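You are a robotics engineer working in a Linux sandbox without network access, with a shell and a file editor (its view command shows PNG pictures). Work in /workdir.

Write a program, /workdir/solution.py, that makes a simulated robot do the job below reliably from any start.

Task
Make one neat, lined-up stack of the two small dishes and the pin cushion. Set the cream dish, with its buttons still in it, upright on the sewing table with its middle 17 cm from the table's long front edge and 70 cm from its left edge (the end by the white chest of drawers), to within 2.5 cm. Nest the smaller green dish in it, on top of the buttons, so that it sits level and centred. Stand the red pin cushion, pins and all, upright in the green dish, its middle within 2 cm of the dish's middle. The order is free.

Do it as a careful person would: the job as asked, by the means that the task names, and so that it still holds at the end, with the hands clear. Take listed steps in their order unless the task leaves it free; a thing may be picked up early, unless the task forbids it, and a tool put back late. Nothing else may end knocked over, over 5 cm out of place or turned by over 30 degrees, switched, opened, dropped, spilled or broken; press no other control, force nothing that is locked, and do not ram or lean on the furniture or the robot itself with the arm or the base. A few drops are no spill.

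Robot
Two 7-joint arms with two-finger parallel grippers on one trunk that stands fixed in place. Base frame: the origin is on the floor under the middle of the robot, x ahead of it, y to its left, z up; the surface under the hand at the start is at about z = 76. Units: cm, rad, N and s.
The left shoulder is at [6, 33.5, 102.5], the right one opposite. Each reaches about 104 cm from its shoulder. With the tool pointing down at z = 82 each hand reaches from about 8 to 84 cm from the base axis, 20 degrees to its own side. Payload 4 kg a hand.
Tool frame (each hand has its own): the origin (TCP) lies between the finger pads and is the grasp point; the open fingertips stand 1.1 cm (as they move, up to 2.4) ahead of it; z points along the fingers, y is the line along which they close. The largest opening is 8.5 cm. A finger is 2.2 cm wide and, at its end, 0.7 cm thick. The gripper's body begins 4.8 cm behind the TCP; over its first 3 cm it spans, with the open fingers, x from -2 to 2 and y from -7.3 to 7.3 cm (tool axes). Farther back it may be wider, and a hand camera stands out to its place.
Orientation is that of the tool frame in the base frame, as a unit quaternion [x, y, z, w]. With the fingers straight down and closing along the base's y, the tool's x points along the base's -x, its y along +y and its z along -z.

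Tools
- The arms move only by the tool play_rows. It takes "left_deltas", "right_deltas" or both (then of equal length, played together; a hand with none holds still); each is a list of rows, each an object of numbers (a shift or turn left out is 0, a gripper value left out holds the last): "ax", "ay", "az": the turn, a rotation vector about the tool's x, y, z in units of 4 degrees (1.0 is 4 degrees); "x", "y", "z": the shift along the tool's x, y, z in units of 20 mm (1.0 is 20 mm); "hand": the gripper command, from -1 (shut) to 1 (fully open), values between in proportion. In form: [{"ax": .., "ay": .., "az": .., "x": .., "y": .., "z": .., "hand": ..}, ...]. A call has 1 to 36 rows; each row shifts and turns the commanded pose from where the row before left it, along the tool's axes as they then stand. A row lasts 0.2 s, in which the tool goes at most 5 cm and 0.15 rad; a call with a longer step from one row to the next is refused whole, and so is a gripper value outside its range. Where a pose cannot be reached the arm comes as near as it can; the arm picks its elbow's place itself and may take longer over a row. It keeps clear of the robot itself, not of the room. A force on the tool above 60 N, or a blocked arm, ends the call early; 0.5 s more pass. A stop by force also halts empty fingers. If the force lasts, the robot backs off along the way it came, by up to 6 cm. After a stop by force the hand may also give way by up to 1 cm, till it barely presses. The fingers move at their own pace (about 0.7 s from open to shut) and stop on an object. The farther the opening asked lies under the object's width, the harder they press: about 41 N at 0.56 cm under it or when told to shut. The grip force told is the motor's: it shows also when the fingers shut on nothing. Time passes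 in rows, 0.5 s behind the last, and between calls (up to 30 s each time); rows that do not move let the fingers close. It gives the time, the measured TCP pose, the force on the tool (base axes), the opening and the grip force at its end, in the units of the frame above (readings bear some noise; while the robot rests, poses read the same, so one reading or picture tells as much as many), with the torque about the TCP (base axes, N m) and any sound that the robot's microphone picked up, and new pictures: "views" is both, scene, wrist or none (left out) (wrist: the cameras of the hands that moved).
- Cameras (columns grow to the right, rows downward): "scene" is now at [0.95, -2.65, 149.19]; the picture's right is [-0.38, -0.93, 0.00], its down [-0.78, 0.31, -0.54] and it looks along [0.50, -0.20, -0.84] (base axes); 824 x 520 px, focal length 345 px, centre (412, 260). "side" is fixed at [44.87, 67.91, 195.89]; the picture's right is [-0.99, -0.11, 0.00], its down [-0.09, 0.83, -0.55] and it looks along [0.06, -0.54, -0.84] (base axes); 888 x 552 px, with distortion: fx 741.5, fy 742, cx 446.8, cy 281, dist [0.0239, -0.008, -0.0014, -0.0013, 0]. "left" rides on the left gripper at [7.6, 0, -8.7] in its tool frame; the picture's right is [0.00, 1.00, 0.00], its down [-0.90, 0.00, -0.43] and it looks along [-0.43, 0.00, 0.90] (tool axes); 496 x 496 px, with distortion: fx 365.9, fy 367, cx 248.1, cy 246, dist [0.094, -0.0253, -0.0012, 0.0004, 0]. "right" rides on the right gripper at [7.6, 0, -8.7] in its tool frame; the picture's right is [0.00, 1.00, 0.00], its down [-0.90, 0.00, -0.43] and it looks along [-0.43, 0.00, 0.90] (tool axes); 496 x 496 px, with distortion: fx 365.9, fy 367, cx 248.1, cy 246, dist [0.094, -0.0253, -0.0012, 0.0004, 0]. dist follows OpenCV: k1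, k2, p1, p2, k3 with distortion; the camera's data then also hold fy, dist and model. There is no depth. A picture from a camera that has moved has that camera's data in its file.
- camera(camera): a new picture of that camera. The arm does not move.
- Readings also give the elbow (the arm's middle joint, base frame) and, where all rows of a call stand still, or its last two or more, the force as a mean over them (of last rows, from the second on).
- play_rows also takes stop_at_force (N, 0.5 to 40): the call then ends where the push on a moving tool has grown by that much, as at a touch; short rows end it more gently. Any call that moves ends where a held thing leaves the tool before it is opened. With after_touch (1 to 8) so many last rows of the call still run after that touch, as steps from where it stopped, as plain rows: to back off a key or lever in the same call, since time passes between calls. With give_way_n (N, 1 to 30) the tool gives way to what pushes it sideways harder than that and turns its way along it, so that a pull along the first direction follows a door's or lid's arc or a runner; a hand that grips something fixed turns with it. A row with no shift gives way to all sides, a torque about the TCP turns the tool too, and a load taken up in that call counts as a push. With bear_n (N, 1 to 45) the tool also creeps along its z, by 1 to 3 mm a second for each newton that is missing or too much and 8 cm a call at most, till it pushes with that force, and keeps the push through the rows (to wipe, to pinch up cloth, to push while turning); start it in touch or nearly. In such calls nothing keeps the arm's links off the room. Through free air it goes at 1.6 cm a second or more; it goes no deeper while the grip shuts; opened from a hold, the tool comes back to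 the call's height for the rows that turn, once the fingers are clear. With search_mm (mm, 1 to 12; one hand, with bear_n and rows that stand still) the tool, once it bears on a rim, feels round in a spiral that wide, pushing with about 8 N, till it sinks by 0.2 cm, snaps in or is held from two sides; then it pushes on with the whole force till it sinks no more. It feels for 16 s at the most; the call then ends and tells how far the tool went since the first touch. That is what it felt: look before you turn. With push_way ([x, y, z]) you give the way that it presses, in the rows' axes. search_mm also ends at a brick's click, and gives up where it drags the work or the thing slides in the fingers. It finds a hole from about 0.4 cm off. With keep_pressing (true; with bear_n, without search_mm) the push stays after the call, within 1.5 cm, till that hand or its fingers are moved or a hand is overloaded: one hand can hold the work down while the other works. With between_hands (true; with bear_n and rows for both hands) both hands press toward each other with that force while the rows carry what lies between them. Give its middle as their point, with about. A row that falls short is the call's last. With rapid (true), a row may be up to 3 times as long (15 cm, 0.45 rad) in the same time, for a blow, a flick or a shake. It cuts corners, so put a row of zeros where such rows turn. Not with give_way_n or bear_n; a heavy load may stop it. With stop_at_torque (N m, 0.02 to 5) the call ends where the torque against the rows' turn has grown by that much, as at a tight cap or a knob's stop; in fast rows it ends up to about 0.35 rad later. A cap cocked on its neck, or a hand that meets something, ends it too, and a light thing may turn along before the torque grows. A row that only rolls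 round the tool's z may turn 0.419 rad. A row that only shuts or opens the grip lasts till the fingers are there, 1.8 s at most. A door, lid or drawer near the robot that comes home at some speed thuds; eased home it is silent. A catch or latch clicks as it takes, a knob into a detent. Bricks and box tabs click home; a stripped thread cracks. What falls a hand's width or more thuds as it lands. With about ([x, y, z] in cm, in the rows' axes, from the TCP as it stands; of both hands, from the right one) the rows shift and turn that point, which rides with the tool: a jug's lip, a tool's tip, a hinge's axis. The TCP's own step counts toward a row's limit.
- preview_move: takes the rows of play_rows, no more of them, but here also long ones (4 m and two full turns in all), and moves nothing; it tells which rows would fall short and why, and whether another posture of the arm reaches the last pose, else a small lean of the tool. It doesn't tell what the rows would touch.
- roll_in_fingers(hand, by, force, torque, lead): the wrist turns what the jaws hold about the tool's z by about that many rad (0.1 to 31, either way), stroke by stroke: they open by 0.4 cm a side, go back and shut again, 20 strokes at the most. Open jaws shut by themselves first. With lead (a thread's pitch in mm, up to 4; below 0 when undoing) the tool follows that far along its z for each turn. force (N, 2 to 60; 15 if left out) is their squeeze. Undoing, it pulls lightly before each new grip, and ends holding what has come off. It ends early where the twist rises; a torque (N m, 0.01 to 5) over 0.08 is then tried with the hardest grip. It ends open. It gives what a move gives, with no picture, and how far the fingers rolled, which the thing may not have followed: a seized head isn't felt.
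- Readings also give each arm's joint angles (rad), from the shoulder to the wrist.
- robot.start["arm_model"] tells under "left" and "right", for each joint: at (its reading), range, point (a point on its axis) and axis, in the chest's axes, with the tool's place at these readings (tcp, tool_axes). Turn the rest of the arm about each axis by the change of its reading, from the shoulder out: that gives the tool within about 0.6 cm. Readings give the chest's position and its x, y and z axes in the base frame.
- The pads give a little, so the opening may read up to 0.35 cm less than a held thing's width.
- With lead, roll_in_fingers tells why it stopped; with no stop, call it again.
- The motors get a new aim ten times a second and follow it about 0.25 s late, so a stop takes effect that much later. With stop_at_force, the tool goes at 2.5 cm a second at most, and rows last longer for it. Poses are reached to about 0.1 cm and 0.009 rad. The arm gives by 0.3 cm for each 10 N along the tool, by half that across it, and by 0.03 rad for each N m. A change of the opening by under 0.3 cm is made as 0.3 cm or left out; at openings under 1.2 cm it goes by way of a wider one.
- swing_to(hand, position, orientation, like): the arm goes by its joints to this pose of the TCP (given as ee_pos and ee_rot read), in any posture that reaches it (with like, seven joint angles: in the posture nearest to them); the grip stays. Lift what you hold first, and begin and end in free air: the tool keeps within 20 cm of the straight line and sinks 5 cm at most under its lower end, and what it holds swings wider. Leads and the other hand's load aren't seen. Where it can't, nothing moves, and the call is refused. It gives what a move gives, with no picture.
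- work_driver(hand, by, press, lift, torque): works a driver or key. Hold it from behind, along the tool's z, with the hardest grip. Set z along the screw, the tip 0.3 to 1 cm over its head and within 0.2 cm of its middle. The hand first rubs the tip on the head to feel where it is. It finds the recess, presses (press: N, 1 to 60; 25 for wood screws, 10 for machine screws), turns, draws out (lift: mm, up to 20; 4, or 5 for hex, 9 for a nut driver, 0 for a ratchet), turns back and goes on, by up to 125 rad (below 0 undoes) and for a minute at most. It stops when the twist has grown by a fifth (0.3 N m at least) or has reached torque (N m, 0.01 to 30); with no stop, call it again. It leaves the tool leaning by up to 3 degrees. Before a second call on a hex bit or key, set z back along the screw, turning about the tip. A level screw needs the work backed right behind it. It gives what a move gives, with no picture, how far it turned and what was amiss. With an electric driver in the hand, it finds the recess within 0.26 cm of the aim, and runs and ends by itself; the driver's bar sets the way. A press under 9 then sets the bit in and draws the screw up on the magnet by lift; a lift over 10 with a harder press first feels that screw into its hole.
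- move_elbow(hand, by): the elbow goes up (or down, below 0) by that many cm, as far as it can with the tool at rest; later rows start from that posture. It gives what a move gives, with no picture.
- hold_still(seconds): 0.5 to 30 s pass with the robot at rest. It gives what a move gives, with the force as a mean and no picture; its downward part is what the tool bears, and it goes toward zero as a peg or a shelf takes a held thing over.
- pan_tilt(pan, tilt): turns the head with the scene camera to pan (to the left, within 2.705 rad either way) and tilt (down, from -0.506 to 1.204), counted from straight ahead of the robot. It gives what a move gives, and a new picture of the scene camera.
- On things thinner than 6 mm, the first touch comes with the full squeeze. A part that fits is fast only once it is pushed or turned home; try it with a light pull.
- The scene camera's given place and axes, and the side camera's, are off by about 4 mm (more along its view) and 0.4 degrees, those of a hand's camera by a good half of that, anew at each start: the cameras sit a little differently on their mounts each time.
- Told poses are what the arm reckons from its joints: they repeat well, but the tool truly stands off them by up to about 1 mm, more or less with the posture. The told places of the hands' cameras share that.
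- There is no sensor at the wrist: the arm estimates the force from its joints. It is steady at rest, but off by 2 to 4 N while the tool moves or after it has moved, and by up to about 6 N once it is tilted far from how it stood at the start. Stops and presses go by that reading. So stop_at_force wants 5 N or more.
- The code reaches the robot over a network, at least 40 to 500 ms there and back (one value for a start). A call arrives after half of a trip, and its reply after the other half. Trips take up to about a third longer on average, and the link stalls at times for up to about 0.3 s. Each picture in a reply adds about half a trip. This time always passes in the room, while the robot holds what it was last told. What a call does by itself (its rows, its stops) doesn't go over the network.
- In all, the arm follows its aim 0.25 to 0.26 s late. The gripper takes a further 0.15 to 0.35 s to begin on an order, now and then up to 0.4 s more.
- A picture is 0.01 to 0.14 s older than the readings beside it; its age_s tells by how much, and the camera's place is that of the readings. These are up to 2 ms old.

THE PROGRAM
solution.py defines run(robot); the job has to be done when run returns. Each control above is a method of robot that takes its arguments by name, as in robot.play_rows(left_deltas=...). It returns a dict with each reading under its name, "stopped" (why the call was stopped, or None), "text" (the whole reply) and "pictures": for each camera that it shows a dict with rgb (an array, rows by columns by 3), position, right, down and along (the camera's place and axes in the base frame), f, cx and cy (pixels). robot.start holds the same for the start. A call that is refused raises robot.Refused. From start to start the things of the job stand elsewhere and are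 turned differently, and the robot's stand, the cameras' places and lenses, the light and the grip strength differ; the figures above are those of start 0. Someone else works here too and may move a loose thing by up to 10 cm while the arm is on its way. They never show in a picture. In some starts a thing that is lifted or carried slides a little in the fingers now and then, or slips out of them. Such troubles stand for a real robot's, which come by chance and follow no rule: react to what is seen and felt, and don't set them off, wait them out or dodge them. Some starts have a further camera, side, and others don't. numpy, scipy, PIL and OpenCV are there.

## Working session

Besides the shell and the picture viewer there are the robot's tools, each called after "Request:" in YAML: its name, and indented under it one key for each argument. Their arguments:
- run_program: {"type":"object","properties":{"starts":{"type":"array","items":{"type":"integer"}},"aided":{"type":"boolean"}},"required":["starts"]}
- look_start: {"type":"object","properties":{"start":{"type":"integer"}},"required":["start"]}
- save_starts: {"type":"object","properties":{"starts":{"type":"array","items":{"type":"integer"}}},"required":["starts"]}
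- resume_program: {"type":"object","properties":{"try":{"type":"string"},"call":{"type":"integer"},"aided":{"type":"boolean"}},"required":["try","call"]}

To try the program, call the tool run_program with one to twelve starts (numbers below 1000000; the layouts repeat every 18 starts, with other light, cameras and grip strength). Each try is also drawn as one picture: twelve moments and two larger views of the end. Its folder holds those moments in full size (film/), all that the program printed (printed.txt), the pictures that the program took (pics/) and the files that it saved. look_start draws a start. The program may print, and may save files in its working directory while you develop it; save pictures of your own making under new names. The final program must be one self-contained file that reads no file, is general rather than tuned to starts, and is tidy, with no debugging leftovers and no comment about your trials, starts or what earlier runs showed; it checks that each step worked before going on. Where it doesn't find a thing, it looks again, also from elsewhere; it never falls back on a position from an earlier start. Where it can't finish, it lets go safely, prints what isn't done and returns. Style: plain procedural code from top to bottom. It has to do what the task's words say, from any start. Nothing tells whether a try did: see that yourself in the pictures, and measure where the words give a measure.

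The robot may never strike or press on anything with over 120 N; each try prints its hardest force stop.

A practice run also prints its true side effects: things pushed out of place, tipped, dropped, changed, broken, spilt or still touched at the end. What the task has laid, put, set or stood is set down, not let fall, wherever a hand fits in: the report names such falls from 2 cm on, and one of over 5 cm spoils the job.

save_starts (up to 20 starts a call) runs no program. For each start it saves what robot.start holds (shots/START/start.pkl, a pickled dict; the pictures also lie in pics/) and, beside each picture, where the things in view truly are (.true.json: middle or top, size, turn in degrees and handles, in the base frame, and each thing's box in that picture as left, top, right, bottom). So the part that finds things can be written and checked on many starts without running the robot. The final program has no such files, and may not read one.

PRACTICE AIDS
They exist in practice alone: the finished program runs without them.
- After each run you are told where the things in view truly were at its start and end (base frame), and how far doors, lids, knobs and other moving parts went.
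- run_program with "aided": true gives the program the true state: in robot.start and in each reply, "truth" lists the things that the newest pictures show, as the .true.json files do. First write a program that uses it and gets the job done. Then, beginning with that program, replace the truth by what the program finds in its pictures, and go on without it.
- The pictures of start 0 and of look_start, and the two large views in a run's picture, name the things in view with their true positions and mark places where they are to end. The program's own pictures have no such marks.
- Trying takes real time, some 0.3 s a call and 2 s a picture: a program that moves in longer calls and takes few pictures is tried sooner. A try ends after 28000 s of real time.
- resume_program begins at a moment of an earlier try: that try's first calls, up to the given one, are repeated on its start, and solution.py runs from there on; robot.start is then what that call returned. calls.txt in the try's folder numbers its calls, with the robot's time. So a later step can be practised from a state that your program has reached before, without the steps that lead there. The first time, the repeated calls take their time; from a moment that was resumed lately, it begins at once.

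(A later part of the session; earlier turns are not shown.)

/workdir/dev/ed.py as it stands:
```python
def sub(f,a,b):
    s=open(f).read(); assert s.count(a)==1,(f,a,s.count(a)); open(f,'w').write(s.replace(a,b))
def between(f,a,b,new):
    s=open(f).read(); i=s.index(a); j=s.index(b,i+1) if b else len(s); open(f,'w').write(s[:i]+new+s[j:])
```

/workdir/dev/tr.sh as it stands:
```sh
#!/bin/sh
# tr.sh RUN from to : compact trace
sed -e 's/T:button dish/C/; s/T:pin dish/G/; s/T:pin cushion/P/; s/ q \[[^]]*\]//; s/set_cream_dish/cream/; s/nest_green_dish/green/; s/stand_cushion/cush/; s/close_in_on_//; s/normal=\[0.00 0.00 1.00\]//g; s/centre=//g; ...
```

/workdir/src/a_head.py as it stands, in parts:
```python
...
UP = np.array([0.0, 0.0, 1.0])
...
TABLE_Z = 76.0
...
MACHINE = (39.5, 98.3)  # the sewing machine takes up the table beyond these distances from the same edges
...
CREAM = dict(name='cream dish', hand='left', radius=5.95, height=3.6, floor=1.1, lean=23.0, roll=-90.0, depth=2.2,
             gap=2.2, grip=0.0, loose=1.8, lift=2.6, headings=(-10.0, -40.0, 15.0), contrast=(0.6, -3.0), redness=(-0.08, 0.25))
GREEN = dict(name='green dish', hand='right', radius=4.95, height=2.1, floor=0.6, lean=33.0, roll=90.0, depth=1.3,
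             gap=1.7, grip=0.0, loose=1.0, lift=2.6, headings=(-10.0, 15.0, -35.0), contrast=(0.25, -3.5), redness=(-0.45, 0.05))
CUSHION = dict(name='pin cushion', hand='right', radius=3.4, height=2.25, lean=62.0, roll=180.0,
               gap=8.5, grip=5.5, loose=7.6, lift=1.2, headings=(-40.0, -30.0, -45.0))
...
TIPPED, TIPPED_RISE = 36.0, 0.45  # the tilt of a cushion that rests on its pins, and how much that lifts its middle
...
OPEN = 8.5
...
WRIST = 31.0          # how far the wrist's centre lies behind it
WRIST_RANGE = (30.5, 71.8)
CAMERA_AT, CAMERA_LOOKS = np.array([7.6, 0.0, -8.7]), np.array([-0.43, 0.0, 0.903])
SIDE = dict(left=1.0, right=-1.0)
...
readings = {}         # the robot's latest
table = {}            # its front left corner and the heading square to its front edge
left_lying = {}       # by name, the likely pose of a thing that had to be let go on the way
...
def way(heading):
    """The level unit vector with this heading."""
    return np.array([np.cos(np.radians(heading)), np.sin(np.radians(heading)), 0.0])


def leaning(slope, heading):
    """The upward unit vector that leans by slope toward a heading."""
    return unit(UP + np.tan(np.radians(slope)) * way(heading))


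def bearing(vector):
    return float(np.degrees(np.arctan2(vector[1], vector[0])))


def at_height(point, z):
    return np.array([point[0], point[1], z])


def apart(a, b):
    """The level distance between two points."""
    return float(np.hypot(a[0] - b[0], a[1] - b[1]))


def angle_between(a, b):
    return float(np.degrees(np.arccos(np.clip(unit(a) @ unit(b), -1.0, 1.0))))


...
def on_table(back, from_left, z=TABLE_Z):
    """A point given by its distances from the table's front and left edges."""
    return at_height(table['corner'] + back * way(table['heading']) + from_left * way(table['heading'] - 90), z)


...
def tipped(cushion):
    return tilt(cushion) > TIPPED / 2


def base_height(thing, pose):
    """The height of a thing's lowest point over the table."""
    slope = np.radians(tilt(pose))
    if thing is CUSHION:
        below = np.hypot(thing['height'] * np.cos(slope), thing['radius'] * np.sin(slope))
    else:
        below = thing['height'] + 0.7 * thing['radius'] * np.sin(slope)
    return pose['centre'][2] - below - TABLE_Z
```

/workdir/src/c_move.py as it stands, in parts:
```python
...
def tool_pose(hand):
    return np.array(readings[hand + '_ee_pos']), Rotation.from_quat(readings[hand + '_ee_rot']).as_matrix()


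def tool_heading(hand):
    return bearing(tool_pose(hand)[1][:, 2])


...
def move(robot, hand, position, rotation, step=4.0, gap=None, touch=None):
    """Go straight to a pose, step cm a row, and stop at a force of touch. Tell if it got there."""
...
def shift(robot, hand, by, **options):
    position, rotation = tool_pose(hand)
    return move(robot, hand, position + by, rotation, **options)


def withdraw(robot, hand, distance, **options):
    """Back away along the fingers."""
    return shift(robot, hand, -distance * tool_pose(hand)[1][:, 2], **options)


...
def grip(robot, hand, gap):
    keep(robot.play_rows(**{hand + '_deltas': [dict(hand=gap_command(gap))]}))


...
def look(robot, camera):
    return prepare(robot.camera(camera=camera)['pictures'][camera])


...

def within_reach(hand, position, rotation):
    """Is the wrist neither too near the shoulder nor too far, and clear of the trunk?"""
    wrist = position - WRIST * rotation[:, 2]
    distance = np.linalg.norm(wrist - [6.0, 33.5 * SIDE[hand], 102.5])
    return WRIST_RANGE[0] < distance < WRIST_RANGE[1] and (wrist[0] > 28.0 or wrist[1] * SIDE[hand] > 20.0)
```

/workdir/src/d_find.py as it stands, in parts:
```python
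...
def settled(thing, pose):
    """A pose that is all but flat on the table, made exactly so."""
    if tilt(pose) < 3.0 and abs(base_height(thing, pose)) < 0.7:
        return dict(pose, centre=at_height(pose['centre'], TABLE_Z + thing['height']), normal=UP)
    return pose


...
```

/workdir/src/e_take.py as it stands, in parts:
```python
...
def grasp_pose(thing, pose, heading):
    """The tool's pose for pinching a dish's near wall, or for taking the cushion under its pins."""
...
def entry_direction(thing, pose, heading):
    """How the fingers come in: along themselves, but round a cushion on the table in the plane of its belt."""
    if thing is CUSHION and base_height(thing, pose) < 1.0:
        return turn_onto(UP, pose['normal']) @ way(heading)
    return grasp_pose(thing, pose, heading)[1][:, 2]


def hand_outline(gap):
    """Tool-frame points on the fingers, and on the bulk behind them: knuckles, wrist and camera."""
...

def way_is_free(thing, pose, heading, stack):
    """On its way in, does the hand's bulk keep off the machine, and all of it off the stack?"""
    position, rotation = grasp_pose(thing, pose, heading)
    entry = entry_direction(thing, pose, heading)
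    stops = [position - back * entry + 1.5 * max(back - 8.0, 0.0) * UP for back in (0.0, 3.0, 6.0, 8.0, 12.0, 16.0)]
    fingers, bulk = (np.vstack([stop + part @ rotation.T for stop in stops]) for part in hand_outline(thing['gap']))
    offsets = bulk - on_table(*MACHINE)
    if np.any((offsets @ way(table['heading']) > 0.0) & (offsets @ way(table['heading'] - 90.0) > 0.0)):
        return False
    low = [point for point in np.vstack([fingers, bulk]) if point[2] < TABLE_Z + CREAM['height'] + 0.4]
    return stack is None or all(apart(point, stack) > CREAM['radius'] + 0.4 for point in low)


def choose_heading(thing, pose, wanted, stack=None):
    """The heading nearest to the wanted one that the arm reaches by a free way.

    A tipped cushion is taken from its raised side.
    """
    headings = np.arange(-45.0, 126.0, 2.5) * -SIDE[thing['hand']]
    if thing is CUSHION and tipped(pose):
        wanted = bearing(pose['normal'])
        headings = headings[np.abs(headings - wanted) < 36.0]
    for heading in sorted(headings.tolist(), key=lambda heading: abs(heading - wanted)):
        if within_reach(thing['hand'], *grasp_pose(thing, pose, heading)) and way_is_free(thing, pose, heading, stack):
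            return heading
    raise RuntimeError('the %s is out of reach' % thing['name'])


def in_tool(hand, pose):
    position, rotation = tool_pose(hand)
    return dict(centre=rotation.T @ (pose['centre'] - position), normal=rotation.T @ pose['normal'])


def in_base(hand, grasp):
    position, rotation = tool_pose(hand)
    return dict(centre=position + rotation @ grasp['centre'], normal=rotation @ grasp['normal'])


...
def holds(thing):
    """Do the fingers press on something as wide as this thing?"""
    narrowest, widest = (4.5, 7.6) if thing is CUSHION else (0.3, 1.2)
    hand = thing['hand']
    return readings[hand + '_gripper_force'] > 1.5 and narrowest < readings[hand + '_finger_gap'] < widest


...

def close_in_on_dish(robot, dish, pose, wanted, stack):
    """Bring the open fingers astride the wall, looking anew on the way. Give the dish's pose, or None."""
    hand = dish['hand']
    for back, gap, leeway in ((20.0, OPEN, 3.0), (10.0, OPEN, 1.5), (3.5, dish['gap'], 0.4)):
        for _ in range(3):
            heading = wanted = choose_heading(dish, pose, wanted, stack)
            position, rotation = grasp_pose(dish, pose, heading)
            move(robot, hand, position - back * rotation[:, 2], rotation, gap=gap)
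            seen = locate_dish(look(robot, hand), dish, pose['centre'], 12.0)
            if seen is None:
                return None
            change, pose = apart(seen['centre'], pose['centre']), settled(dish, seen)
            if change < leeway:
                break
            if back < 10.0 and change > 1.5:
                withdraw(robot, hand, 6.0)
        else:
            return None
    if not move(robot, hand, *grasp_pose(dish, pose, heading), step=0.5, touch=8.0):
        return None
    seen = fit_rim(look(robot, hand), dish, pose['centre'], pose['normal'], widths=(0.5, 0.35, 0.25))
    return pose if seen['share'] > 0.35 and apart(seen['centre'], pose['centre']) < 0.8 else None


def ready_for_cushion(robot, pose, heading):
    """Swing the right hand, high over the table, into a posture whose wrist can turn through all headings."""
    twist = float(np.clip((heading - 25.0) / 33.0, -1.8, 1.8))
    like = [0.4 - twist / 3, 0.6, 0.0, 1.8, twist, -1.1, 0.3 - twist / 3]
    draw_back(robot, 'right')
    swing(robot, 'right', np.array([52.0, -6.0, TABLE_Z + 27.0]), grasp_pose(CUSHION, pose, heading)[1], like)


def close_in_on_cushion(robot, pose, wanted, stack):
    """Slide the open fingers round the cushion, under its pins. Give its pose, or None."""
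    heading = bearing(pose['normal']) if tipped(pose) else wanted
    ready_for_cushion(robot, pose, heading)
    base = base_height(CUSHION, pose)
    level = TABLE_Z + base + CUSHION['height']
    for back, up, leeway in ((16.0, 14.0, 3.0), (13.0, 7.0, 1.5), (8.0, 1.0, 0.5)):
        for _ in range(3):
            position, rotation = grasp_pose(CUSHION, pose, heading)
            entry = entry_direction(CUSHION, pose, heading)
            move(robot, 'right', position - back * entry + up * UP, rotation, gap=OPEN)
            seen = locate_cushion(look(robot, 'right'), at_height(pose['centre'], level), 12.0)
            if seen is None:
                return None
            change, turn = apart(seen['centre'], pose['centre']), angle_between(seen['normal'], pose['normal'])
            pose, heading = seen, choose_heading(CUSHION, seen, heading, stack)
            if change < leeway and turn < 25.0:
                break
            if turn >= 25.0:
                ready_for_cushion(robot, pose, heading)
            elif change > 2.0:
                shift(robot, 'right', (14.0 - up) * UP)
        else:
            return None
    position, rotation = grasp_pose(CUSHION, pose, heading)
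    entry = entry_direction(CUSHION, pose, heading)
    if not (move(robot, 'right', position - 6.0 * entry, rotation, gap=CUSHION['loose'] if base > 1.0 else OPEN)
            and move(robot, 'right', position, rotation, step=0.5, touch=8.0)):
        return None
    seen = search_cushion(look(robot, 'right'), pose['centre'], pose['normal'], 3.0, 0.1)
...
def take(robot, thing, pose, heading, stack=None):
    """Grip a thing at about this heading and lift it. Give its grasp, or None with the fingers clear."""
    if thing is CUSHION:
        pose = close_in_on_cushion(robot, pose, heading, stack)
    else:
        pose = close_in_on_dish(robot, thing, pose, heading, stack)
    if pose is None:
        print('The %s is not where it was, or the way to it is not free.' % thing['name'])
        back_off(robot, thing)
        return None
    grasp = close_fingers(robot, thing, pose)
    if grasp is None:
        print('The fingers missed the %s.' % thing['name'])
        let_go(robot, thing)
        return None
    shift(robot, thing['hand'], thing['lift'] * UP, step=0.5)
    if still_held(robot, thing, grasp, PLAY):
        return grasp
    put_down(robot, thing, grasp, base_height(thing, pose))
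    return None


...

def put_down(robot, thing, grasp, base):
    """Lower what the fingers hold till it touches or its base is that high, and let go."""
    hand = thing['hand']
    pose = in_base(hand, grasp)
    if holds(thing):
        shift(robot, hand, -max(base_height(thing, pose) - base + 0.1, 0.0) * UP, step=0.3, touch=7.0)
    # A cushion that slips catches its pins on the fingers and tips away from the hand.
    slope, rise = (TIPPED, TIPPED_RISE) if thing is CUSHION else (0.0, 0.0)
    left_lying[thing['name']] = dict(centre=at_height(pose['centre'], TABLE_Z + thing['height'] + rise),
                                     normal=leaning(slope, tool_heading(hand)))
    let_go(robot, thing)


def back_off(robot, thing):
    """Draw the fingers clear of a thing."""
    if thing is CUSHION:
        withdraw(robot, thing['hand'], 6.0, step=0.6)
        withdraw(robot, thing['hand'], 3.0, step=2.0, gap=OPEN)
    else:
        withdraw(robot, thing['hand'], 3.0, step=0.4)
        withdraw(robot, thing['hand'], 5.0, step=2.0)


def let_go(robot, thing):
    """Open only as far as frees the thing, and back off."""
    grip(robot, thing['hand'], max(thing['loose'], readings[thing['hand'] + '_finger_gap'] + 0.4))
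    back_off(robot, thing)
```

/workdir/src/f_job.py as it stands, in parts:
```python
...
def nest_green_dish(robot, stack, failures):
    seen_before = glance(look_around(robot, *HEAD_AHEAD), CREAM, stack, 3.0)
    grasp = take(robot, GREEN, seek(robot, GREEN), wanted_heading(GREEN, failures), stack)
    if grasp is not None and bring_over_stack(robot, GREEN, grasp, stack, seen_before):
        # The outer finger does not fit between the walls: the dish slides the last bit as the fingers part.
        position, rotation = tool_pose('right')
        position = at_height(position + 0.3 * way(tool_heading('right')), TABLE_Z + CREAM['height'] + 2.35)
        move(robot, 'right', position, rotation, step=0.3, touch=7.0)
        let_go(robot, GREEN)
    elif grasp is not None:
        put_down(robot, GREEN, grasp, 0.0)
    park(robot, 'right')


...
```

View /workdir/v/a.png

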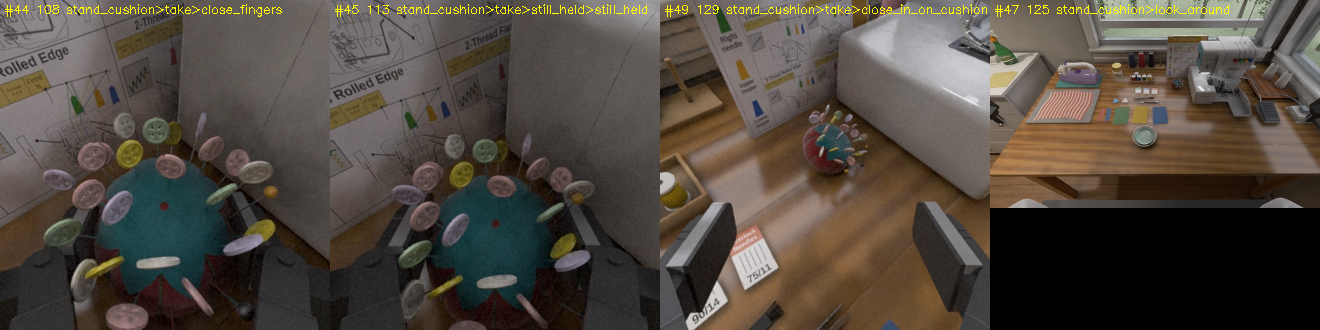

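```bash
cd /workdir; cat > /tmp/e.py <<'EOF'
exec(open('dev/ed.py').read())
between('src/e_take.py', 'def put_down(', None, '''def put_down(robot, thing, grasp, base):
    """Lower what the fingers hold till it touches or its base is that high, and let go."""
    hand = thing['hand']
    pose = in_base(hand, grasp)
    position, rotation = tool_pose(hand)
    if holds(thing):
        position = position - max(base_height(thing, pose) - base + 0.1, 0.0) * UP
        move(robot, hand, position, rotation, step=0.3, touch=7.0)
    loosen(robot, thing)
    if thing is CUSHION and tool_pose(hand)[0][2] > position[2] + 0.5:
        # It had slid down till its pins lay on the fingers, which now sink from under them.
        move(robot, hand, position, rotation, step=0.3, touch=7.0)
    back_off(robot, thing)
    # A cushion that slips out catches its pins on the fingers and tips away from the hand.
    slope, rise = (TIPPED, TIPPED_RISE) if thing is CUSHION else (0.0, 0.0)
    left_lying[thing['name']] = dict(centre=at_height(pose['centre'], TABLE_Z + thing['height'] + rise),
                                     normal=leaning(slope, tool_heading(hand)))


def loosen(robot, thing):
    """Open only as far as frees the thing."""
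    grip(robot, thing['hand'], max(thing['loose'], readings[thing['hand'] + '_finger_gap'] + 0.4))


def back_off(robot, thing):
    """Draw the fingers clear of a thing, the way they came in."""
    hand = thing['hand']
    position, rotation = tool_pose(hand)
    if thing is not CUSHION:
        withdraw(robot, hand, 3.0, step=0.4)
        withdraw(robot, hand, 5.0, step=2.0)
    elif position[2] > TABLE_Z + CREAM['height']:
        withdraw(robot, hand, 6.0, step=0.6)
        withdraw(robot, hand, 3.0, step=2.0, gap=OPEN)
    else:
        grip(robot, hand, OPEN)
        shift(robot, hand, -6.0 * rotation @ leaning(90.0 - CUSHION['lean'], 0.0), step=0.6)
        withdraw(robot, hand, 3.0, step=2.0)
''')
sub('src/e_take.py', '''        let_go(robot, thing)
        return None
    shift''', '''        loosen(robot, thing)
        back_off(robot, thing)
        return None
    shift''')
sub('src/f_job.py', "        let_go(robot, GREEN)\n", "        loosen(robot, GREEN)\n        back_off(robot, GREEN)\n")
sub('src/f_job.py', "                let_go(robot, thing)\n", "                loosen(robot, thing)\n                back_off(robot, thing)\n")
EOF
python /tmp/e.py; grep -n let_go src/*; python dev/mkfault.py "{13:[('drop','cushion',60)], 4:[('drop','cushion',30)], 0:[('drop','cushion',42)], 6:[('drop','cushion',12)]}" && ./mk.sh dev/wrap.py dev/fault.py
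```

```text
1143 solution.py
```

Request:
run_program:
  starts: [13,4,0,6]
  aided: true

```text
start 13: the program ran to its end; ended at 297 s after 172 calls; force stops 0; side effects: none; picture: runs/017_start13/film.png
truly, at the start (base frame, cm): button dish middle [81.0, 24.0, 77.8], turned -90.0 degrees; sewing table top [38.5, -35.0, 76.0], turned -90.0 degrees; pin dish middle [72.6, -11.3, 77.1], turned 1.0 degrees; pin cushion middle [86.4, -18.5, 78.3], turned -90.0 degrees; needle air button middle [74.6, -29.0, 98.3], slid to -0.0 (shut 0.0, open 0.3); jersey swatch middle [59.0, 19.4, 76.0], its own corners [[52.5, 23.5, 76.0], [52.9, 15.0, 76.0], [65.4, 15.3, 76.0], [65.0, 23.8, 76.0]], 100% lying open; fabric offcut middle [59.5, 27.2, 76.1], its own corners [[54.7, 28.2, 76.1], [55.1, 25.8, 76.1], [64.3, 26.3, 76.1], [63.8, 28.8, 76.1]], 100% lying open; fabric offcut middle [59.4, 31.1, 76.1], its own corners [[55.0, 33.3, 76.1], [54.8, 30.8, 76.1], [63.8, 29.0, 76.1], [64.0, 31.5, 76.1]], 100% lying open; red tension dial middle [74.0, -42.2, 102.6], turned to -0.0 degrees (shut -60.0, open 60.0); woven swatch middle [59.5, 8.4, 76.1], its own corners [[53.6, 13.3, 76.1], [52.9, 4.9, 76.1], [65.3, 3.5, 76.1], [66.0, 11.9, 76.1]], 100% lying open; foot pressure dial middle [80.8, -24.3, 101.8], turned to -0.0 degrees (shut -60.0, open 60.0); green tension dial middle [74.0, -44.9, 102.6], turned to -0.0 degrees (shut -60.0, open 60.0); tailors chalk middle [70.3, 24.6, 76.3], turned -60.0 degrees; tailors chalk middle [70.3, 18.5, 76.3], turned -90.0 degrees; feed dog middle [77.0, -33.5, 86.9], slid to 0.0 (shut -0.3, open 0.3); presser foot middle [78.8, -33.6, 88.7], slid to -0.0 (shut -0.1, open 0.5)
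truly, at the end (base frame, cm): button dish middle [43.6, 5.2, 77.8], turned -168.0 degrees; sewing table top [38.5, -35.0, 76.0], turned -90.0 degrees; pin dish middle [43.6, 5.2, 78.2], turned 100.0 degrees; pin cushion middle [43.4, 5.1, 80.0], turned 43.0 degrees; pedal middle [59.2, -65.0, 79.7], turned to -0.0 degrees (shut 0.0, open 12.0)
truly, parts that move: needle air button slides from 0 (shut) to 3 (open) mm: -0 at the start, -0 to -0 on the way, -0 at the end; red tension dial turns from -60 (shut) to 60 (open) degrees: -0 at the start, -0 to -0 on the way, -0 at the end; foot pressure dial turns from -60 (shut) to 60 (open) degrees: -0 at the start, -0 to -0 on the way, -0 at the end; green tension dial turns from -60 (shut) to 60 (open) degrees: -0 at the start, -0 to -0 on the way, -0 at the end; feed dog slides from -3 (shut) to 3 (open) mm: 0 at the start, 0 to 0 on the way, 0 at the end; presser foot slides from -1 (shut) to 5 (open) mm: -0 at the start, -0 to -0 on the way, -0 at the end; yellow tension dial turns from -60 (shut) to 60 (open) degrees: -0 at the start, -0 to -0 on the way, -0 at the end; blue tension dial turns from -60 (shut) to 60 (open) degrees: -0 at the start, -0 to -0 on the way, -0 at the end
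FAULT ('drop', 'cushion', 60) at 49.5
The pin cushion has slid in the fingers; putting it down to take it anew.
Done: the cream dish is 0.3 cm from its place, the green dish 0.1 cm and the cushion 0.3 cm off centre.

start 4: the program ran to its end; ended at 368 s after 236 calls; force stops 0; side effects: none; picture: runs/017_start4/film.png
truly, at the start (base frame, cm): button dish middle [76.0, 19.0, 77.8], turned -90.0 degrees; sewing table top [33.5, -40.0, 76.0], turned -90.0 degrees; pin dish middle [67.5, -21.2, 77.1], turned -166.0 degrees; pin cushion middle [81.4, -23.5, 78.3], turned -90.0 degrees; needle air button middle [69.6, -34.0, 98.3], slid to -0.0 (shut 0.0, open 0.3); red tension dial middle [69.0, -47.2, 102.6], turned to -0.0 degrees (shut -60.0, open 60.0); needle bar middle [72.1, -38.8, 92.7], slid to 0.0 (shut 0.0, open 2.5); foot pressure dial middle [75.8, -29.3, 101.8], turned to -0.0 degrees (shut -60.0, open 60.0); green tension dial middle [69.0, -49.9, 102.6], turned to -0.0 degrees (shut -60.0, open 60.0); feed dog middle [72.0, -38.5, 86.9], slid to 0.0 (shut -0.3, open 0.3); presser foot middle [73.8, -38.6, 88.7], slid to -0.0 (shut -0.1, open 0.5); yellow tension dial middle [69.0, -52.5, 102.6], turned to -0.0 degrees (shut -60.0, open 60.0); pink thread middle [76.7, -39.5, 107.5]; woven swatch middle [54.0, -8.1, 76.1], its own corners [[47.4, -4.1, 76.1], [48.0, -12.6, 76.1], [60.5, -12.0, 76.1], [59.9, -3.6, 76.1]], 100% lying open; blue tension dial middle [69.0, -55.1, 102.6], turned to -0.0 degrees (shut -60.0, open 60.0); jersey swatch middle [54.0, 14.4, 76.0], its own corners [[47.5, 18.5, 76.0], [47.9, 10.0, 76.0], [60.4, 10.3, 76.0], [60.0, 18.8, 76.0]], 100% lying open
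truly, at the end (base frame, cm): button dish middle [38.2, -0.1, 77.8], turned -163.0 degrees; sewing table top [33.5, -40.0, 76.0], turned -90.0 degrees; pin dish middle [37.9, -0.2, 78.3], turned -64.0 degrees; pin cushion middle [37.6, 0.0, 80.2], turned 77.0 degrees; green tension dial middle [69.0, -49.9, 102.6], turned to -0.0 degrees (shut -60.0, open 60.0); yellow tension dial middle [69.0, -52.5, 102.6], turned to -0.0 degrees (shut -60.0, open 60.0); red tension dial middle [69.0, -47.2, 102.6], turned to -0.0 degrees (shut -60.0, open 60.0); blue tension dial middle [69.0, -55.1, 102.6], turned to -0.0 degrees (shut -60.0, open 60.0); pedal middle [54.2, -70.0, 79.7], turned to -0.0 degrees (shut 0.0, open 12.0); front cover middle [61.7, -53.0, 78.6], turned to 90.0 degrees (shut 0.0, open 90.0)
truly, parts that move: needle air button slides from 0 (shut) to 3 (open) mm: -0 at the start, -0 to -0 on the way, -0 at the end; red tension dial turns from -60 (shut) to 60 (open) degrees: -0 at the start, -0 to -0 on the way, -0 at the end; needle bar slides from 0 (shut) to 25 (open) mm: 0 at the start, 0 to 0 on the way, 0 at the end; foot pressure dial turns from -60 (shut) to 60 (open) degrees: -0 at the start, -0 to -0 on the way, -0 at the end; green tension dial turns from -60 (shut) to 60 (open) degrees: -0 at the start, -0 to -0 on the way, -0 at the end; feed dog slides from -3 (shut) to 3 (open) mm: 0 at the start, 0 to 0 on the way, 0 at the end; presser foot slides from -1 (shut) to 5 (open) mm: -0 at the start, -0 to -0 on the way, -0 at the end; yellow tension dial turns from -60 (shut) to 60 (open) degrees: -0 at the start, -0 to -0 on the way, -0 at the end
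The cream dish has slid in the fingers; putting it down to take it anew.
FAULT ('drop', 'cushion', 30) at 29.0
The pin cushion has slid in the fingers; putting it down to take it anew.
The pin cushion lay tipped; standing it up.
Done: the cream dish is 0.3 cm from its place, the green dish 0.2 cm and the cushion 0.3 cm off centre.

start 0: the program ran to its end; ended at 268 s after 180 calls; force stops 0; side effects: none; picture: runs/017_start0/film.png
truly, at the start (base frame, cm): button dish middle [76.0, 19.0, 77.8], turned -90.0 degrees; sewing table top [33.5, -40.0, 76.0], turned -90.0 degrees; pin dish middle [67.9, -17.4, 77.1], turned 172.0 degrees; pin cushion middle [81.4, -23.5, 78.3], turned -90.0 degrees; jersey swatch middle [54.0, 14.4, 76.0], its own corners [[47.5, 18.5, 76.0], [47.9, 10.0, 76.0], [60.4, 10.3, 76.0], [60.0, 18.8, 76.0]], 100% lying open; fabric offcut middle [54.5, 22.2, 76.1], its own corners [[49.7, 23.2, 76.1], [50.1, 20.8, 76.1], [59.3, 21.3, 76.1], [58.8, 23.8, 76.1]], 100% lying open; fabric offcut middle [54.4, 26.1, 76.1], its own corners [[50.0, 28.3, 76.1], [49.8, 25.8, 76.1], [58.8, 24.0, 76.1], [59.0, 26.5, 76.1]], 100% lying open; tailors chalk middle [65.3, 13.5, 76.3], turned -90.0 degrees; tailors chalk middle [65.3, 19.6, 76.3], turned -60.0 degrees; woven swatch middle [54.5, 3.4, 76.1], its own corners [[48.6, 8.3, 76.1], [47.9, -0.1, 76.1], [60.3, -1.5, 76.1], [61.0, 6.9, 76.1]], 100% lying open; tweezers middle [63.8, -2.0, 76.4], turned -90.0 degrees; needle air button middle [69.6, -34.0, 98.3], slid to -0.0 (shut 0.0, open 0.3); tweezer leg middle [63.2, -1.2, 76.4], turned to -0.0 degrees (shut 0.0, open 5.0); lint brush middle [67.1, 1.8, 76.5], turned -85.0 degrees; button middle [73.8,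 18.3, 76.9], turned 110.0 degrees; button middle [74.6, 20.9, 76.9], turned 60.0 degrees
truly, at the end (base frame, cm): button dish middle [37.7, -0.1, 77.8], turned -165.0 degrees; sewing table top [33.5, -40.0, 76.0], turned -90.0 degrees; pin dish middle [37.4, -0.1, 78.2], turned -88.0 degrees; pin cushion middle [37.0, 0.3, 80.0], turned 46.0 degrees; green tension dial middle [69.0, -49.9, 102.6], turned to -0.0 degrees (shut -60.0, open 60.0); yellow tension dial middle [69.0, -52.5, 102.6], turned to -0.0 degrees (shut -60.0, open 60.0); red tension dial middle [69.0, -47.2, 102.6], turned to -0.0 degrees (shut -60.0, open 60.0); blue tension dial middle [69.0, -55.1, 102.6], turned to -0.0 degrees (shut -60.0, open 60.0); pedal middle [54.2, -70.0, 79.7], turned to -0.0 degrees (shut 0.0, open 12.0); front cover middle [61.7, -53.0, 78.6], turned to 90.0 degrees (shut 0.0, open 90.0)
truly, parts that move: needle air button slides from 0 (shut) to 3 (open) mm: -0 at the start, -0 to -0 on the way, -0 at the end; tweezer leg turns from 0 (shut) to 5 (open) degrees: -0 at the start, -0 to -0 on the way, -0 at the end; foot pressure dial turns from -60 (shut) to 60 (open) degrees: -0 at the start, -0 to -0 on the way, -0 at the end; red tension dial turns from -60 (shut) to 60 (open) degrees: -0 at the start, -0 to -0 on the way, -0 at the end; green tension dial turns from -60 (shut) to 60 (open) degrees: -0 at the start, -0 to -0 on the way, -0 at the end; feed dog slides from -3 (shut) to 3 (open) mm: 0 at the start, 0 to 0 on the way, 0 at the end; presser foot slides from -1 (shut) to 5 (open) mm: -0 at the start, -0 to -0 on the way, -0 at the end; yellow tension dial turns from -60 (shut) to 60 (open) degrees: -0 at the start, -0 to -0 on the way, -0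 at the end
FAULT ('drop', 'cushion', 42) at 37.8
The pin cushion has slid in the fingers; putting it down to take it anew.
Done: the cream dish is 0.5 cm from its place, the green dish 0.3 cm and the cushion 0.5 cm off centre.

start 6: the program ran to its end; ended at 732 s after 302 calls; force stops 0; side effects: none; picture: runs/017_start6/film.png
truly, at the start (base frame, cm): button dish middle [85.7, 16.6, 77.8], turned -97.0 degrees; sewing table top [43.5, -45.0, 76.0], turned -90.0 degrees; pin dish middle [79.2, -23.7, 77.1], turned 79.0 degrees; pin cushion middle [91.4, -28.4, 78.3], turned -90.0 degrees; needle air button middle [79.6, -39.0, 98.3], slid to -0.0 (shut 0.0, open 0.3); needle bar middle [82.1, -43.8, 92.7], slid to 0.0 (shut 0.0, open 2.5); woven swatch middle [64.0, -13.1, 76.1], its own corners [[57.4, -9.1, 76.1], [58.0, -17.6, 76.1], [70.5, -17.0, 76.1], [69.9, -8.6, 76.1]], 100% lying open; red tension dial middle [79.1, -52.2, 102.6], turned to -0.0 degrees (shut -60.0, open 60.0); foot pressure dial middle [85.8, -34.3, 101.8], turned to -0.0 degrees (shut -60.0, open 60.0); feed dog middle [82.0, -43.5, 86.9], slid to 0.0 (shut -0.3, open 0.3); green tension dial middle [79.1, -54.8, 102.6], turned to -0.0 degrees (shut -60.0, open 60.0); presser foot middle [83.9, -43.6, 88.7], slid to -0.0 (shut -0.1, open 0.5); yellow tension dial middle [79.1, -57.5, 102.6], turned to -0.0 degrees (shut -60.0, open 60.0); pink thread middle [86.7, -44.5, 107.5]; blue tension dial middle [79.1, -60.1, 102.6], turned to -0.0 degrees (shut -60.0, open 60.0); front cover middle [71.7, -58.0, 78.6], turned to 90.0 degrees (shut 0.0, open 90.0)
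truly, at the end (base frame, cm): button dish middle [48.1, -5.1, 77.8], turned -175.0 degrees; sewing table top [43.5, -45.0, 76.0], turned -90.0 degrees; pin dish middle [48.2, -5.1, 78.2], turned 169.0 degrees; pin cushion middle [51.3, -15.6, 78.3], turned 65.0 degrees
truly, parts that move: needle air button slides from 0 (shut) to 3 (open) mm: -0 at the start, -0 to -0 on the way, -0 at the end; needle bar slides from 0 (shut) to 25 (open) mm: 0 at the start, 0 to 0 on the way, 0 at the end; red tension dial turns from -60 (shut) to 60 (open) degrees: -0 at the start, -0 to -0 on the way, -0 at the end; foot pressure dial turns from -60 (shut) to 60 (open) degrees: -0 at the start, -0 to -0 on the way, -0 at the end; feed dog slides from -3 (shut) to 3 (open) mm: 0 at the start, 0 to 0 on the way, 0 at the end; green tension dial turns from -60 (shut) to 60 (open) degrees: -0 at the start, -0 to -0 on the way, -0 at the end; presser foot slides from -1 (shut) to 5 (open) mm: -0 at the start, -0 to -0 on the way, -0 at the end; yellow tension dial turns from -60 (shut) to 60 (open) degrees: -0 at the start, -0 to -0 on the way, -0 at the end
FAULT ('drop', 'cushion', 12) at 9.6
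The pin cushion has slipped out of the fingers.
The pin cushion is not where it was, or the way to it is not free.
The pin cushion is not where it was, or the way to it is not free.
The pin cushion is not where it was, or the way to it is not free.
The pin cushion is not where it was, or the way to it is not free.
The pin cushion is not where it was, or the way to it is not free.
The pin cushion is not where it was, or the way to it is not free.
The pin cushion is not where it was, or the way to it is not free.
The pin cushion is not where it was, or the way to it is not free.
The pin cushion is not where it was, or the way to it is not free.
Not done: stand the pin cushion (10 tries failed).
```

```bash
cd /workdir; python dev/dig.py '017_*' | cut -c1-420; dev/tr.sh 017_start6 128 168 | cut -c1-170
```

```text
017_start0 e0.91 e1.00 goal [37.92 0.01] 19>set the c 55>nest the  94>stand the 113"T ('drop', 'cushion', 42) at 37.8" 117"pin cushion has slid in the fingers; put" 118 STOP(P>put_down) 130>stand the 172 STOP(P>put_down) 180>)
017_start13 e0.99 e1.00 goal [43.20 4.93] 19>set the c 53>nest the  92>stand the 107"T ('drop', 'cushion', 60) at 49.5" 111"pin cushion has slid in the fingers; put" 112 STOP(P>take>put_down) 124>stand the 172>)
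017_start4 e0.96 e1.00 goal [38.16 -0.19] 18>set the c 30"cream dish has slid in the fingers; putt" 42>set the c 69 STOP(C>put_down) 77>nest the  116>stand the 140"T ('drop', 'cushion', 30) at 29.0" 144"pin cushion has slid in the fingers; put" 145 STOP(P>put_down) 157>stand the 177"pin cushion lay tipped; standing it up." 191>stand the 228 STOP(P>put_down) 236>)
017_start6 e0.97 e1.00 goal [48.00 -5.15] 19>set the c 55>nest the  95>stand the 131"T ('drop', 'cushion', 12) at 9.6" 134"pin cushion has slipped out of the finge" 142>stand the 148 NA(P>take>cushion) 150 NA(P>take>cushion) 152 NA(P>take>cushion) 152"pin cushion is not where it was, or the " 160>stand the 166 NA(P>take>cushion) 168 NA(P>take>cushion) 170 NA(P>take>cushion) 170"pin cushion is not where it was, or the
128 pic#53 right C [48.1, -5.1, 77.8] t0 G [48.2, -5.1, 78.2] t0 P [55.6, -17.1, 80.9] t0
 measure_slide -> ([0.00 0.00 0.00], 0.86)
129 pic#54 scene C [48.1, -5.1, 77.8] t0 G [48.2, -5.1, 78.2] t0 P [55.6, -17.1, 80.9] t0
 choose_heading -> 85.00
130 253.6 cush>bring_over_stack>bring_over_stack>carry r [55.55, -17.93, 83.7] F [0.5, 1.2, -1.4] gap 6.04 18.9 
131 255.6 cush>bring_over_stack>bring_over_stack>carry r [53.08, -13.73, 83.69] F [1.2, 0.2, 0.0] gap 6.04 19.4 
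PRINT FAULT ('drop', 'cushion', 12) at 9.6
132 257.2 cush>bring_over_stack>bring_over_stack>carry>still_held>grip r [53.09, -13.75, 83.67] F [1.5, -0.1, 0.8] gap 7.6 0.2 
133 258.8 cush>bring_over_stack>bring_over_stack>carry>still_held r [53.09, -13.76, 83.67] F [1.4, 0.0, 0.9] gap 7.6 0.0 
134 260.5 cush>bring_over_stack>bring_over_stack>carry>still_held>grip r [53.09, -13.76, 83.66] F [1.4, 0.0, 0.8] gap 5.53 0.0 
PRINT The pin cushion has slipped out of the fingers.
135 262.3 cush>put_down>loosen>grip r [53.09, -13.76, 83.67] F [1.4, 0.0, 0.8] gap 7.6 0.0 
136 265.6 cush>put_down>back_off r [52.65, -19.07, 86.51] F [0.7, 0.8, 0.4] gap 7.6 0.0 
137 267.0 cush>put_down>back_off r [52.47, -21.72, 87.98] F [0.1, 0.0, 0.6] gap 8.51 0.0 
138 269.6 cush>park>draw_back r [52.41, -21.76, 99.84] F [0.4, 0.2, 0.6] gap 8.51 0.1 
139 282.1 cush>park>swing r [28.03, -50.01, 107.94] F [-0.2, 0.3, 0.4] gap 8.51 0.0 
140 286.9 survey>look_down_at r [42.82, -4.76, 98.2] F [-0.2, 1.3, 1.9] gap 8.51 0.0 
141 pic#55 right C [48.1, -5.1, 77.8] t0 G [48.2, -5.1, 78.2] t0 P [51.3, -15.6, 78.3] t0
 locate_dish -> {[48.21 -5.24 79.87] n[-0.01 -0.02 1.00] share=1.00}
 locate_cushion -> None
 see_stack -> ({[48.21 -5.24 79.60] share=1.00}, {[48.27 -5.16 79.47] n[-0.01 -0.02 1.00] share=1.00}, None)
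142 292.0 survey>park>swing r [28.01, -50.01, 107.99] F [-0.6, 0.6, -0.1] gap 8.51 0.0 
 steps_left -> (stand the pin cushion)
143 pic#56 scene C [48.1, -5.1, 77.8] t0 G [48.2, -5.1, 78.2] t0 P [51.3, -15.6, 78.3] t0
144 pic#57 scene C [48.1, -5.1, 77.8] t0 G [48.2, -5.1, 78.2] t0 P [51.3, -15.6, 78.3] t0
 locate_cushion -> {[51.10 -15.30 78.25] score=0.49}
 seek -> {[51.10 -15.30 78.25] }
145 303.9 cush>take>cushion>ready_for_cushion>swing r [52.01, -5.99, 102.97] F [0.4, 1.1, 0.5] gap 8.51 0.0 
146 305.9 cush>take>cushion r [38.57, -4.76, 92.81] F [0.4, 0.1, 1.4] gap 8.51 0.0 
147 pic#58 right C [48.1, -5.1, 77.8] t0 G [48.2, -5.1, 78.2] t0 P [51.3, -15.6, 78.3] t0
 locate_cushion -> {[51.10 -15.55 78.25] score=0.53}
 choose_heading -> 62.50
148 309.3 cush>take>cushion r [40.73, -12.48, 90.44] F [0.2, 1.1, 0.3] gap 8.51 0.1 
 NOT ARRIVED, wanted [44.91 -27.44 85.81]
149 pic#59 right C [48.1, -5.1, 77.8] t0 G [48.2, -5.1, 78.2] t0 P [51.3, -15.6, 78.3] t0
 locate_cushion -> {[51.10 -15.70 78.25] score=0.52}
 choose_heading -> 62.50
150 311.6 cush>take>cushion r [40.8, -12.48, 90.41] F [0.6, 1.0, 0.2] gap 8.51 0.1 
 NOT ARRIVED, wanted [47.22 -23.15 79.81]
151 pic#60 right C [48.1, -5.1, 77.8] t0 G [48.2, -5.1, 78.2] t0 P [51.3, -15.6, 78.3] t0
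 locate_cushion -> {[51.10 -15.70 78.25] score=0.52}
 choose_heading -> 62.50
152 313.9 cush>take>cushion r [40.82, -12.51, 90.34] F [0.1, 1.7, 0.8] gap 8.51 0.1 
 NOT ARRIVED, wanted [48.14 -21.38 78.81]
PRINT The pin cushion is not where it was, or the way to it is not free.
153 316.9 cush>take>back_off r [35.55, -12.08, 93.23] F [1.1, 0.5, 0.7] gap 8.51 0.0 
154 318.5 cush>take>back_off r [32.89, -11.9, 94.58] F [0.0, 1.7, 0.3] gap 8.51 0.0 
155 319.9 cush>park>draw_back r [32.88, -11.88, 100.12] F [1.4, 0.3, -0.3] gap 8.51 0.0 
156 330.0 cush>park>swing r [28.02, -50.05, 108.0] F [-0.5, -0.4, 1.3] gap 8.51 0.1 
157 334.8 survey>look_down_at r [42.62, -4.74, 97.82] F [-0.6, 0.7, 1.1] gap 8.51 0.1 
158 pic#61 right C [48.1, -5.1, 77.8] t0 G [48.2, -5.1, 78.2] t0 P [51.3, -15.6, 78.3] t0
 locate_dish -> {[48.21 -5.25 79.87] n[-0.01 -0.02 1.00] share=1.00}
 locate_cushion -> None
 see_stack -> ({[48.21 -5.25 79.60] share=1.00}, {[48.25 -5.17 79.47] n[-0.01 -0.02 1.00] share=1.00}, None)
159 337.6 survey>park>draw_back r [42.62, -4.68, 100.05] F [-0.2, 0.3, -0.6] gap 8.51 0.0 
160 341.1 survey>park>swing r [27.99, -50.04, 108.03] F [-0.8, -0.5, 0.2] gap 8.51 0.2 
 steps_left -> (stand the pin cushion)
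161 pic#62 scene C [48.1, -5.1, 77.8] t0 G [48.2, -5.1, 78.2] t0 P [51.3, -15.6, 78.3] t0
162 pic#63 scene C [48.1, -5.1, 77.8] t0 G [48.2, -5.1, 78.2] t0 P [51.3, -15.6, 78.3] t0
 locate_cushion -> {[51.10 -15.30 78.25] score=0.49}
 seek -> {[51.10 -15.30 78.25] }
163 352.0 cush>take>cushion>ready_for_cushion>swing r [52.0, -6.04, 102.99] F [0.5, 1.2, 0.4] gap 8.51 0.1 
164 354.2 cush>take>cushion r [36.89, -7.02, 92.8] F [0.7, 1.2, -0.3] gap 8.51 0.0 
165 pic#64 right C [48.1, -5.1, 77.8] t0 G [48.2, -5.1, 78.2] t0 P [51.3, -15.6, 78.3] t0
 locate_cushion -> {[51.10 -15.55 78.25] score=0.52}
 choose_heading -> 62.50
166 357.3 cush>take>cushion r [39.01, -12.46, 90.97] F [0.9, 1.2, 1.1] gap 8.51 0.2 
 NOT ARRIVED, wanted [44.91 -27.44 85.81]
167 pic#65 right C [48.1, -5.1, 77.8] t0 G [48.2, -5.1, 78.2] t0 P [51.3, -15.6, 78.3] t0
 locate_cushion -> {[51.10 -15.70 78.25] score=0.51}
 choose_heading -> 62.50
168 359.6 cush>take>cushion r [39.07, -12.5, 90.94] F [1.0, 1.3, 0.1] gap 8.51 0.0 
 NOT ARRIVED, wanted [47.22 -23.15 79.81]
```

```bash
cd /workdir; cat > /tmp/e.py <<'EOF'
exec(open('dev/ed.py').read())
sub('src/a_head.py', "WRIST_RANGE = (30.5, 71.8)", "WRIST_RANGE = (28.0, 71.8)  # of its distance from the shoulder")
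between('src/c_move.py', 'def within_reach(', None, '''def within_reach(hand, stops, rotation):
    """Does the arm reach the last of these places, and its wrist keep off the shoulder and the trunk at all of them?"""
    wrists = stops - WRIST * rotation[:, 2]
    distances = np.linalg.norm(wrists - [6.0, 33.5 * SIDE[hand], 102.5], axis=1)
    off_trunk = (wrists[:, 0] > 28.0) | (wrists[:, 1] * SIDE[hand] > 20.0)
    return distances.min() > WRIST_RANGE[0] and distances[-1] < WRIST_RANGE[1] and off_trunk.all()
''')
between('src/e_take.py', 'def way_is_free(', 'def in_tool(', '''def way_is_free(thing, pose, heading, stack):
    """Can the arm go the way in, with the hand's bulk off the machine and all of it off the stack?"""
    position, rotation = grasp_pose(thing, pose, heading)
    entry = entry_direction(thing, pose, heading)
    stops = np.array([position - back * entry + 1.5 * max(back - 8, 0) * UP for back in (16, 12, 8, 6, 3, 0)])
    if not within_reach(thing['hand'], stops, rotation):
        return False
    fingers, bulk = (np.vstack([stop + part @ rotation.T for stop in stops]) for part in hand_outline(thing['gap']))
    offsets = bulk - on_table(*MACHINE)
    if np.any((offsets @ way(table['heading']) > 0.0) & (offsets @ way(table['heading'] - 90.0) > 0.0)):
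        return False
    low = [point for point in np.vstack([fingers, bulk]) if point[2] < TABLE_Z + CREAM['height'] + 0.4]
    return stack is None or all(apart(point, stack) > CREAM['radius'] + 0.4 for point in low)


def choose_heading(thing, pose, wanted, stack=None, rough=False):
    """The heading nearest to the wanted one that has a free way. A tipped cushion is taken from its raised side.

    If the pose is rough and no way seems free, the wanted heading will do for a closer look.
    """
    headings = np.arange(-45.0, 126.0, 2.5) * -SIDE[thing['hand']]
    if thing is CUSHION and tipped(pose):
        wanted = bearing(pose['normal'])
        headings = headings[np.abs(headings - wanted) < 36.0]
    for heading in sorted(headings.tolist(), key=lambda heading: abs(heading - wanted)):
        if way_is_free(thing, pose, heading, stack):
            return heading
    if not rough:
        raise RuntimeError('the %s is out of reach' % thing['name'])
    return wanted


''')
sub('src/e_take.py', '''def close_in_on_dish(robot, dish, pose, wanted, stack):
    """Bring the open fingers astride the wall, looking anew on the way. Give the dish's pose, or None."""
    hand = dish['hand']
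    for back, gap, leeway in ((20.0, OPEN, 3.0), (10.0, OPEN, 1.5), (3.5, dish['gap'], 0.4)):
        for _ in range(3):
            heading = wanted = choose_heading(dish, pose, wanted, stack)
''', '''def close_in_on_dish(robot, dish, pose, heading, stack):
    """Bring the open fingers astride the wall, looking anew on the way. Give the dish's pose, or None."""
    hand = dish['hand']
    for back, gap, leeway in ((20.0, OPEN, 3.0), (10.0, OPEN, 1.5), (3.5, dish['gap'], 0.4)):
        for _ in range(3):
''')
sub('src/e_take.py', '''settled(dish, seen)
            if change < leeway:
''', '''settled(dish, seen)
            if back > 5.0 or change > leeway:
                heading = choose_heading(dish, pose, heading, stack)
            if change < leeway:
''')
sub('src/e_take.py', '''def close_in_on_cushion(robot, pose, wanted, stack):
    """Slide the open fingers round the cushion, under its pins. Give its pose, or None."""
    heading = bearing(pose['normal']) if tipped(pose) else wanted
''', '''def close_in_on_cushion(robot, pose, heading, stack):
    """Slide the open fingers round the cushion, under its pins. Give its pose, or None."""
''')
sub('src/e_take.py', '''            change, turn = apart(seen['centre'], pose['centre']), angle_between(seen['normal'], pose['normal'])
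            pose, heading = seen, choose_heading(CUSHION, seen, heading, stack)
            if change < leeway and turn < 25.0:
                break
            if turn >= 25.0:
                ready_for_cushion(robot, pose, heading)
            elif change > 2.0:
''', '''            change, pose = apart(seen['centre'], pose['centre']), seen
            heading = choose_heading(CUSHION, pose, heading, stack)
            turn = angle_between(grasp_pose(CUSHION, pose, heading)[1][:, 2], rotation[:, 2])
            if turn > 25.0:
                ready_for_cushion(robot, pose, heading)
            elif change < leeway:
                break
            elif change > 2.0:
''')
sub('src/e_take.py', '''    if thing is CUSHION:
        pose = close_in_on_cushion(robot, pose, heading, stack)
    else:''', '''    heading = choose_heading(thing, pose, heading, stack, rough=True)
    if thing is CUSHION:
        pose = close_in_on_cushion(robot, pose, heading, stack)
    else:''')
EOF
python /tmp/e.py; cat dev/t_head.py; python dev/t_head.py; grep -n "pic#" runs/017_start4/trace.txt | tail -2 | cut -c1-250; grep choose_heading runs/017_start4/trace.txt | uniq | tr -d '\n' | sed 's/ *choose_heading ->//g'
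```

```text
import glob,sys
for _f in sorted(glob.glob('/workdir/src/*.py')): exec(open(_f).read())
def ch(th,c,w,stack=None,n=UP):
    try: return choose_heading(th,dict(centre=np.array(c,float),normal=n),w,stack)
    except RuntimeError: return None
for X0,Y0 in((21,70),(26,75),(31,65),(31,75)):
    table.update(corner=np.array([X0,Y0,76.]),heading=0.); o=np.array([X0-21,Y0-70,0]); g=on_table(17,70)
    print(X0,Y0,'cushion',[[ch(CUSHION,o+[81.4+dx,-23.5+dy,78.25],-40,g) for dy in(-2,-1,0)] for dx in(0,3)],
      'green',[ch(GREEN,o+[68,y,78.1],-10,g) for y in(-23.8,-21,-16)],'cream',[ch(CREAM,o+[76,y,79.6],-10) for y in(9,19,29)],
      'place',[placing_heading(t,g,b) for t,b in((CREAM,0),(GREEN,4.8),(CUSHION,4.8))])
    print('   tipped',[ch(CUSHION,o+[81.4,-23.5,78.7]-b*way(-40),-40,g,leaning(36,-40)) for b in(0,3,6,9,12)],[ch(CUSHION,o+[x,y,78.7],-40,g,leaning(36,h)) for x,y,h in((68,-14,-20),(61,-11,20),(55,-8,60),(51,-6,85),(47.5,-3,85))])
    print('   near stack',[ch(CUSHION,g+d*way(b)+2.25*UP,-40,g) for d in(9.5,14,22) for b in(-60,-25,10)],[ch(GREEN,g+d*way(b)+2.1*UP,-10,g) for d in(11,14) for b in(-60,-25,10)])
21 70 cushion [[-42.5, -40.0, -40.0], [-42.5, -40.0, -40.0]] green [-10.0, -10.0, -10.0] cream [-10.0, -10.0, -10.0] place [-85.0, 85.0, 85.0]
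   tipped [None, None, -40.0, -40.0, -40.0] [-20.0, 20.0, 60.0, 85.0, None]
   near stack [92.5, None, None, 67.5, 65.0, 87.5, 57.5, 55.0, -45.0] [67.5, 52.5, 55.0, 62.5, 42.5, -42.5]
26 75 cushion [[-42.5, -40.0, -40.0], [-42.5, -40.0, -40.0]] green [-10.0, -10.0, -10.0] cream [-10.0, -10.0, -10.0] place [-85.0, 85.0, 85.0]
   tipped [None, None, -40.0, -40.0, -40.0] [-20.0, 20.0, 60.0, 85.0, None]
   near stack [92.5, None, None, 65.0, 60.0, 87.5, 55.0, -42.5, -40.0] [50.0, 37.5, -35.0, 47.5, 27.5, -22.5]
31 65 cushion [[-42.5, -40.0, -40.0], [None, -40.0, -40.0]] green [-10.0, -10.0, -10.0] cream [-10.0, -10.0, -10.0] place [-85.0, 85.0, 85.0]
   tipped [None, None, -37.5, -40.0, -40.0] [-20.0, 20.0, 60.0, 85.0, None]
   near stack [92.5, None, None, 52.5, 52.5, 87.5, 42.5, -42.5, -40.0] [37.5, 20.0, -35.0, 32.5, 7.5, -22.5]
31 75 cushion [[None, -37.5, -37.5], [None, None, -30.0]] green [-10.0, -10.0, -10.0] cream [-10.0, -10.0, -10.0] place [-85.0, 85.0, 85.0]
   tipped [None, None, -30.0, -32.5, -35.0] [-20.0, 20.0, 60.0, 85.0, None]
   near stack [92.5, None, None, 60.0, 52.5, 87.5, 50.0, -42.5, -35.0] [30.0, 20.0, -35.0, 25.0, 7.5, -22.5]
348:227 pic#87 right T:button dish [38.2, -0.1, 77.8] t0 T:pin dish [38.1, -0.1, 78.3] t4 T:pin cushion [37.8, 0.0, 83.1] t0
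357:235 pic#88 right T:button dish [38.2, -0.1, 77.8] t0 T:pin dish [37.9, -0.2, 78.3] t4 T:pin cushion [37.6, 0.0, 80.2] t4
 -85.00 -10.00 -85.00 -10.00 85.00 -40.00 87.50 -20.00 -30.00 87.50
```

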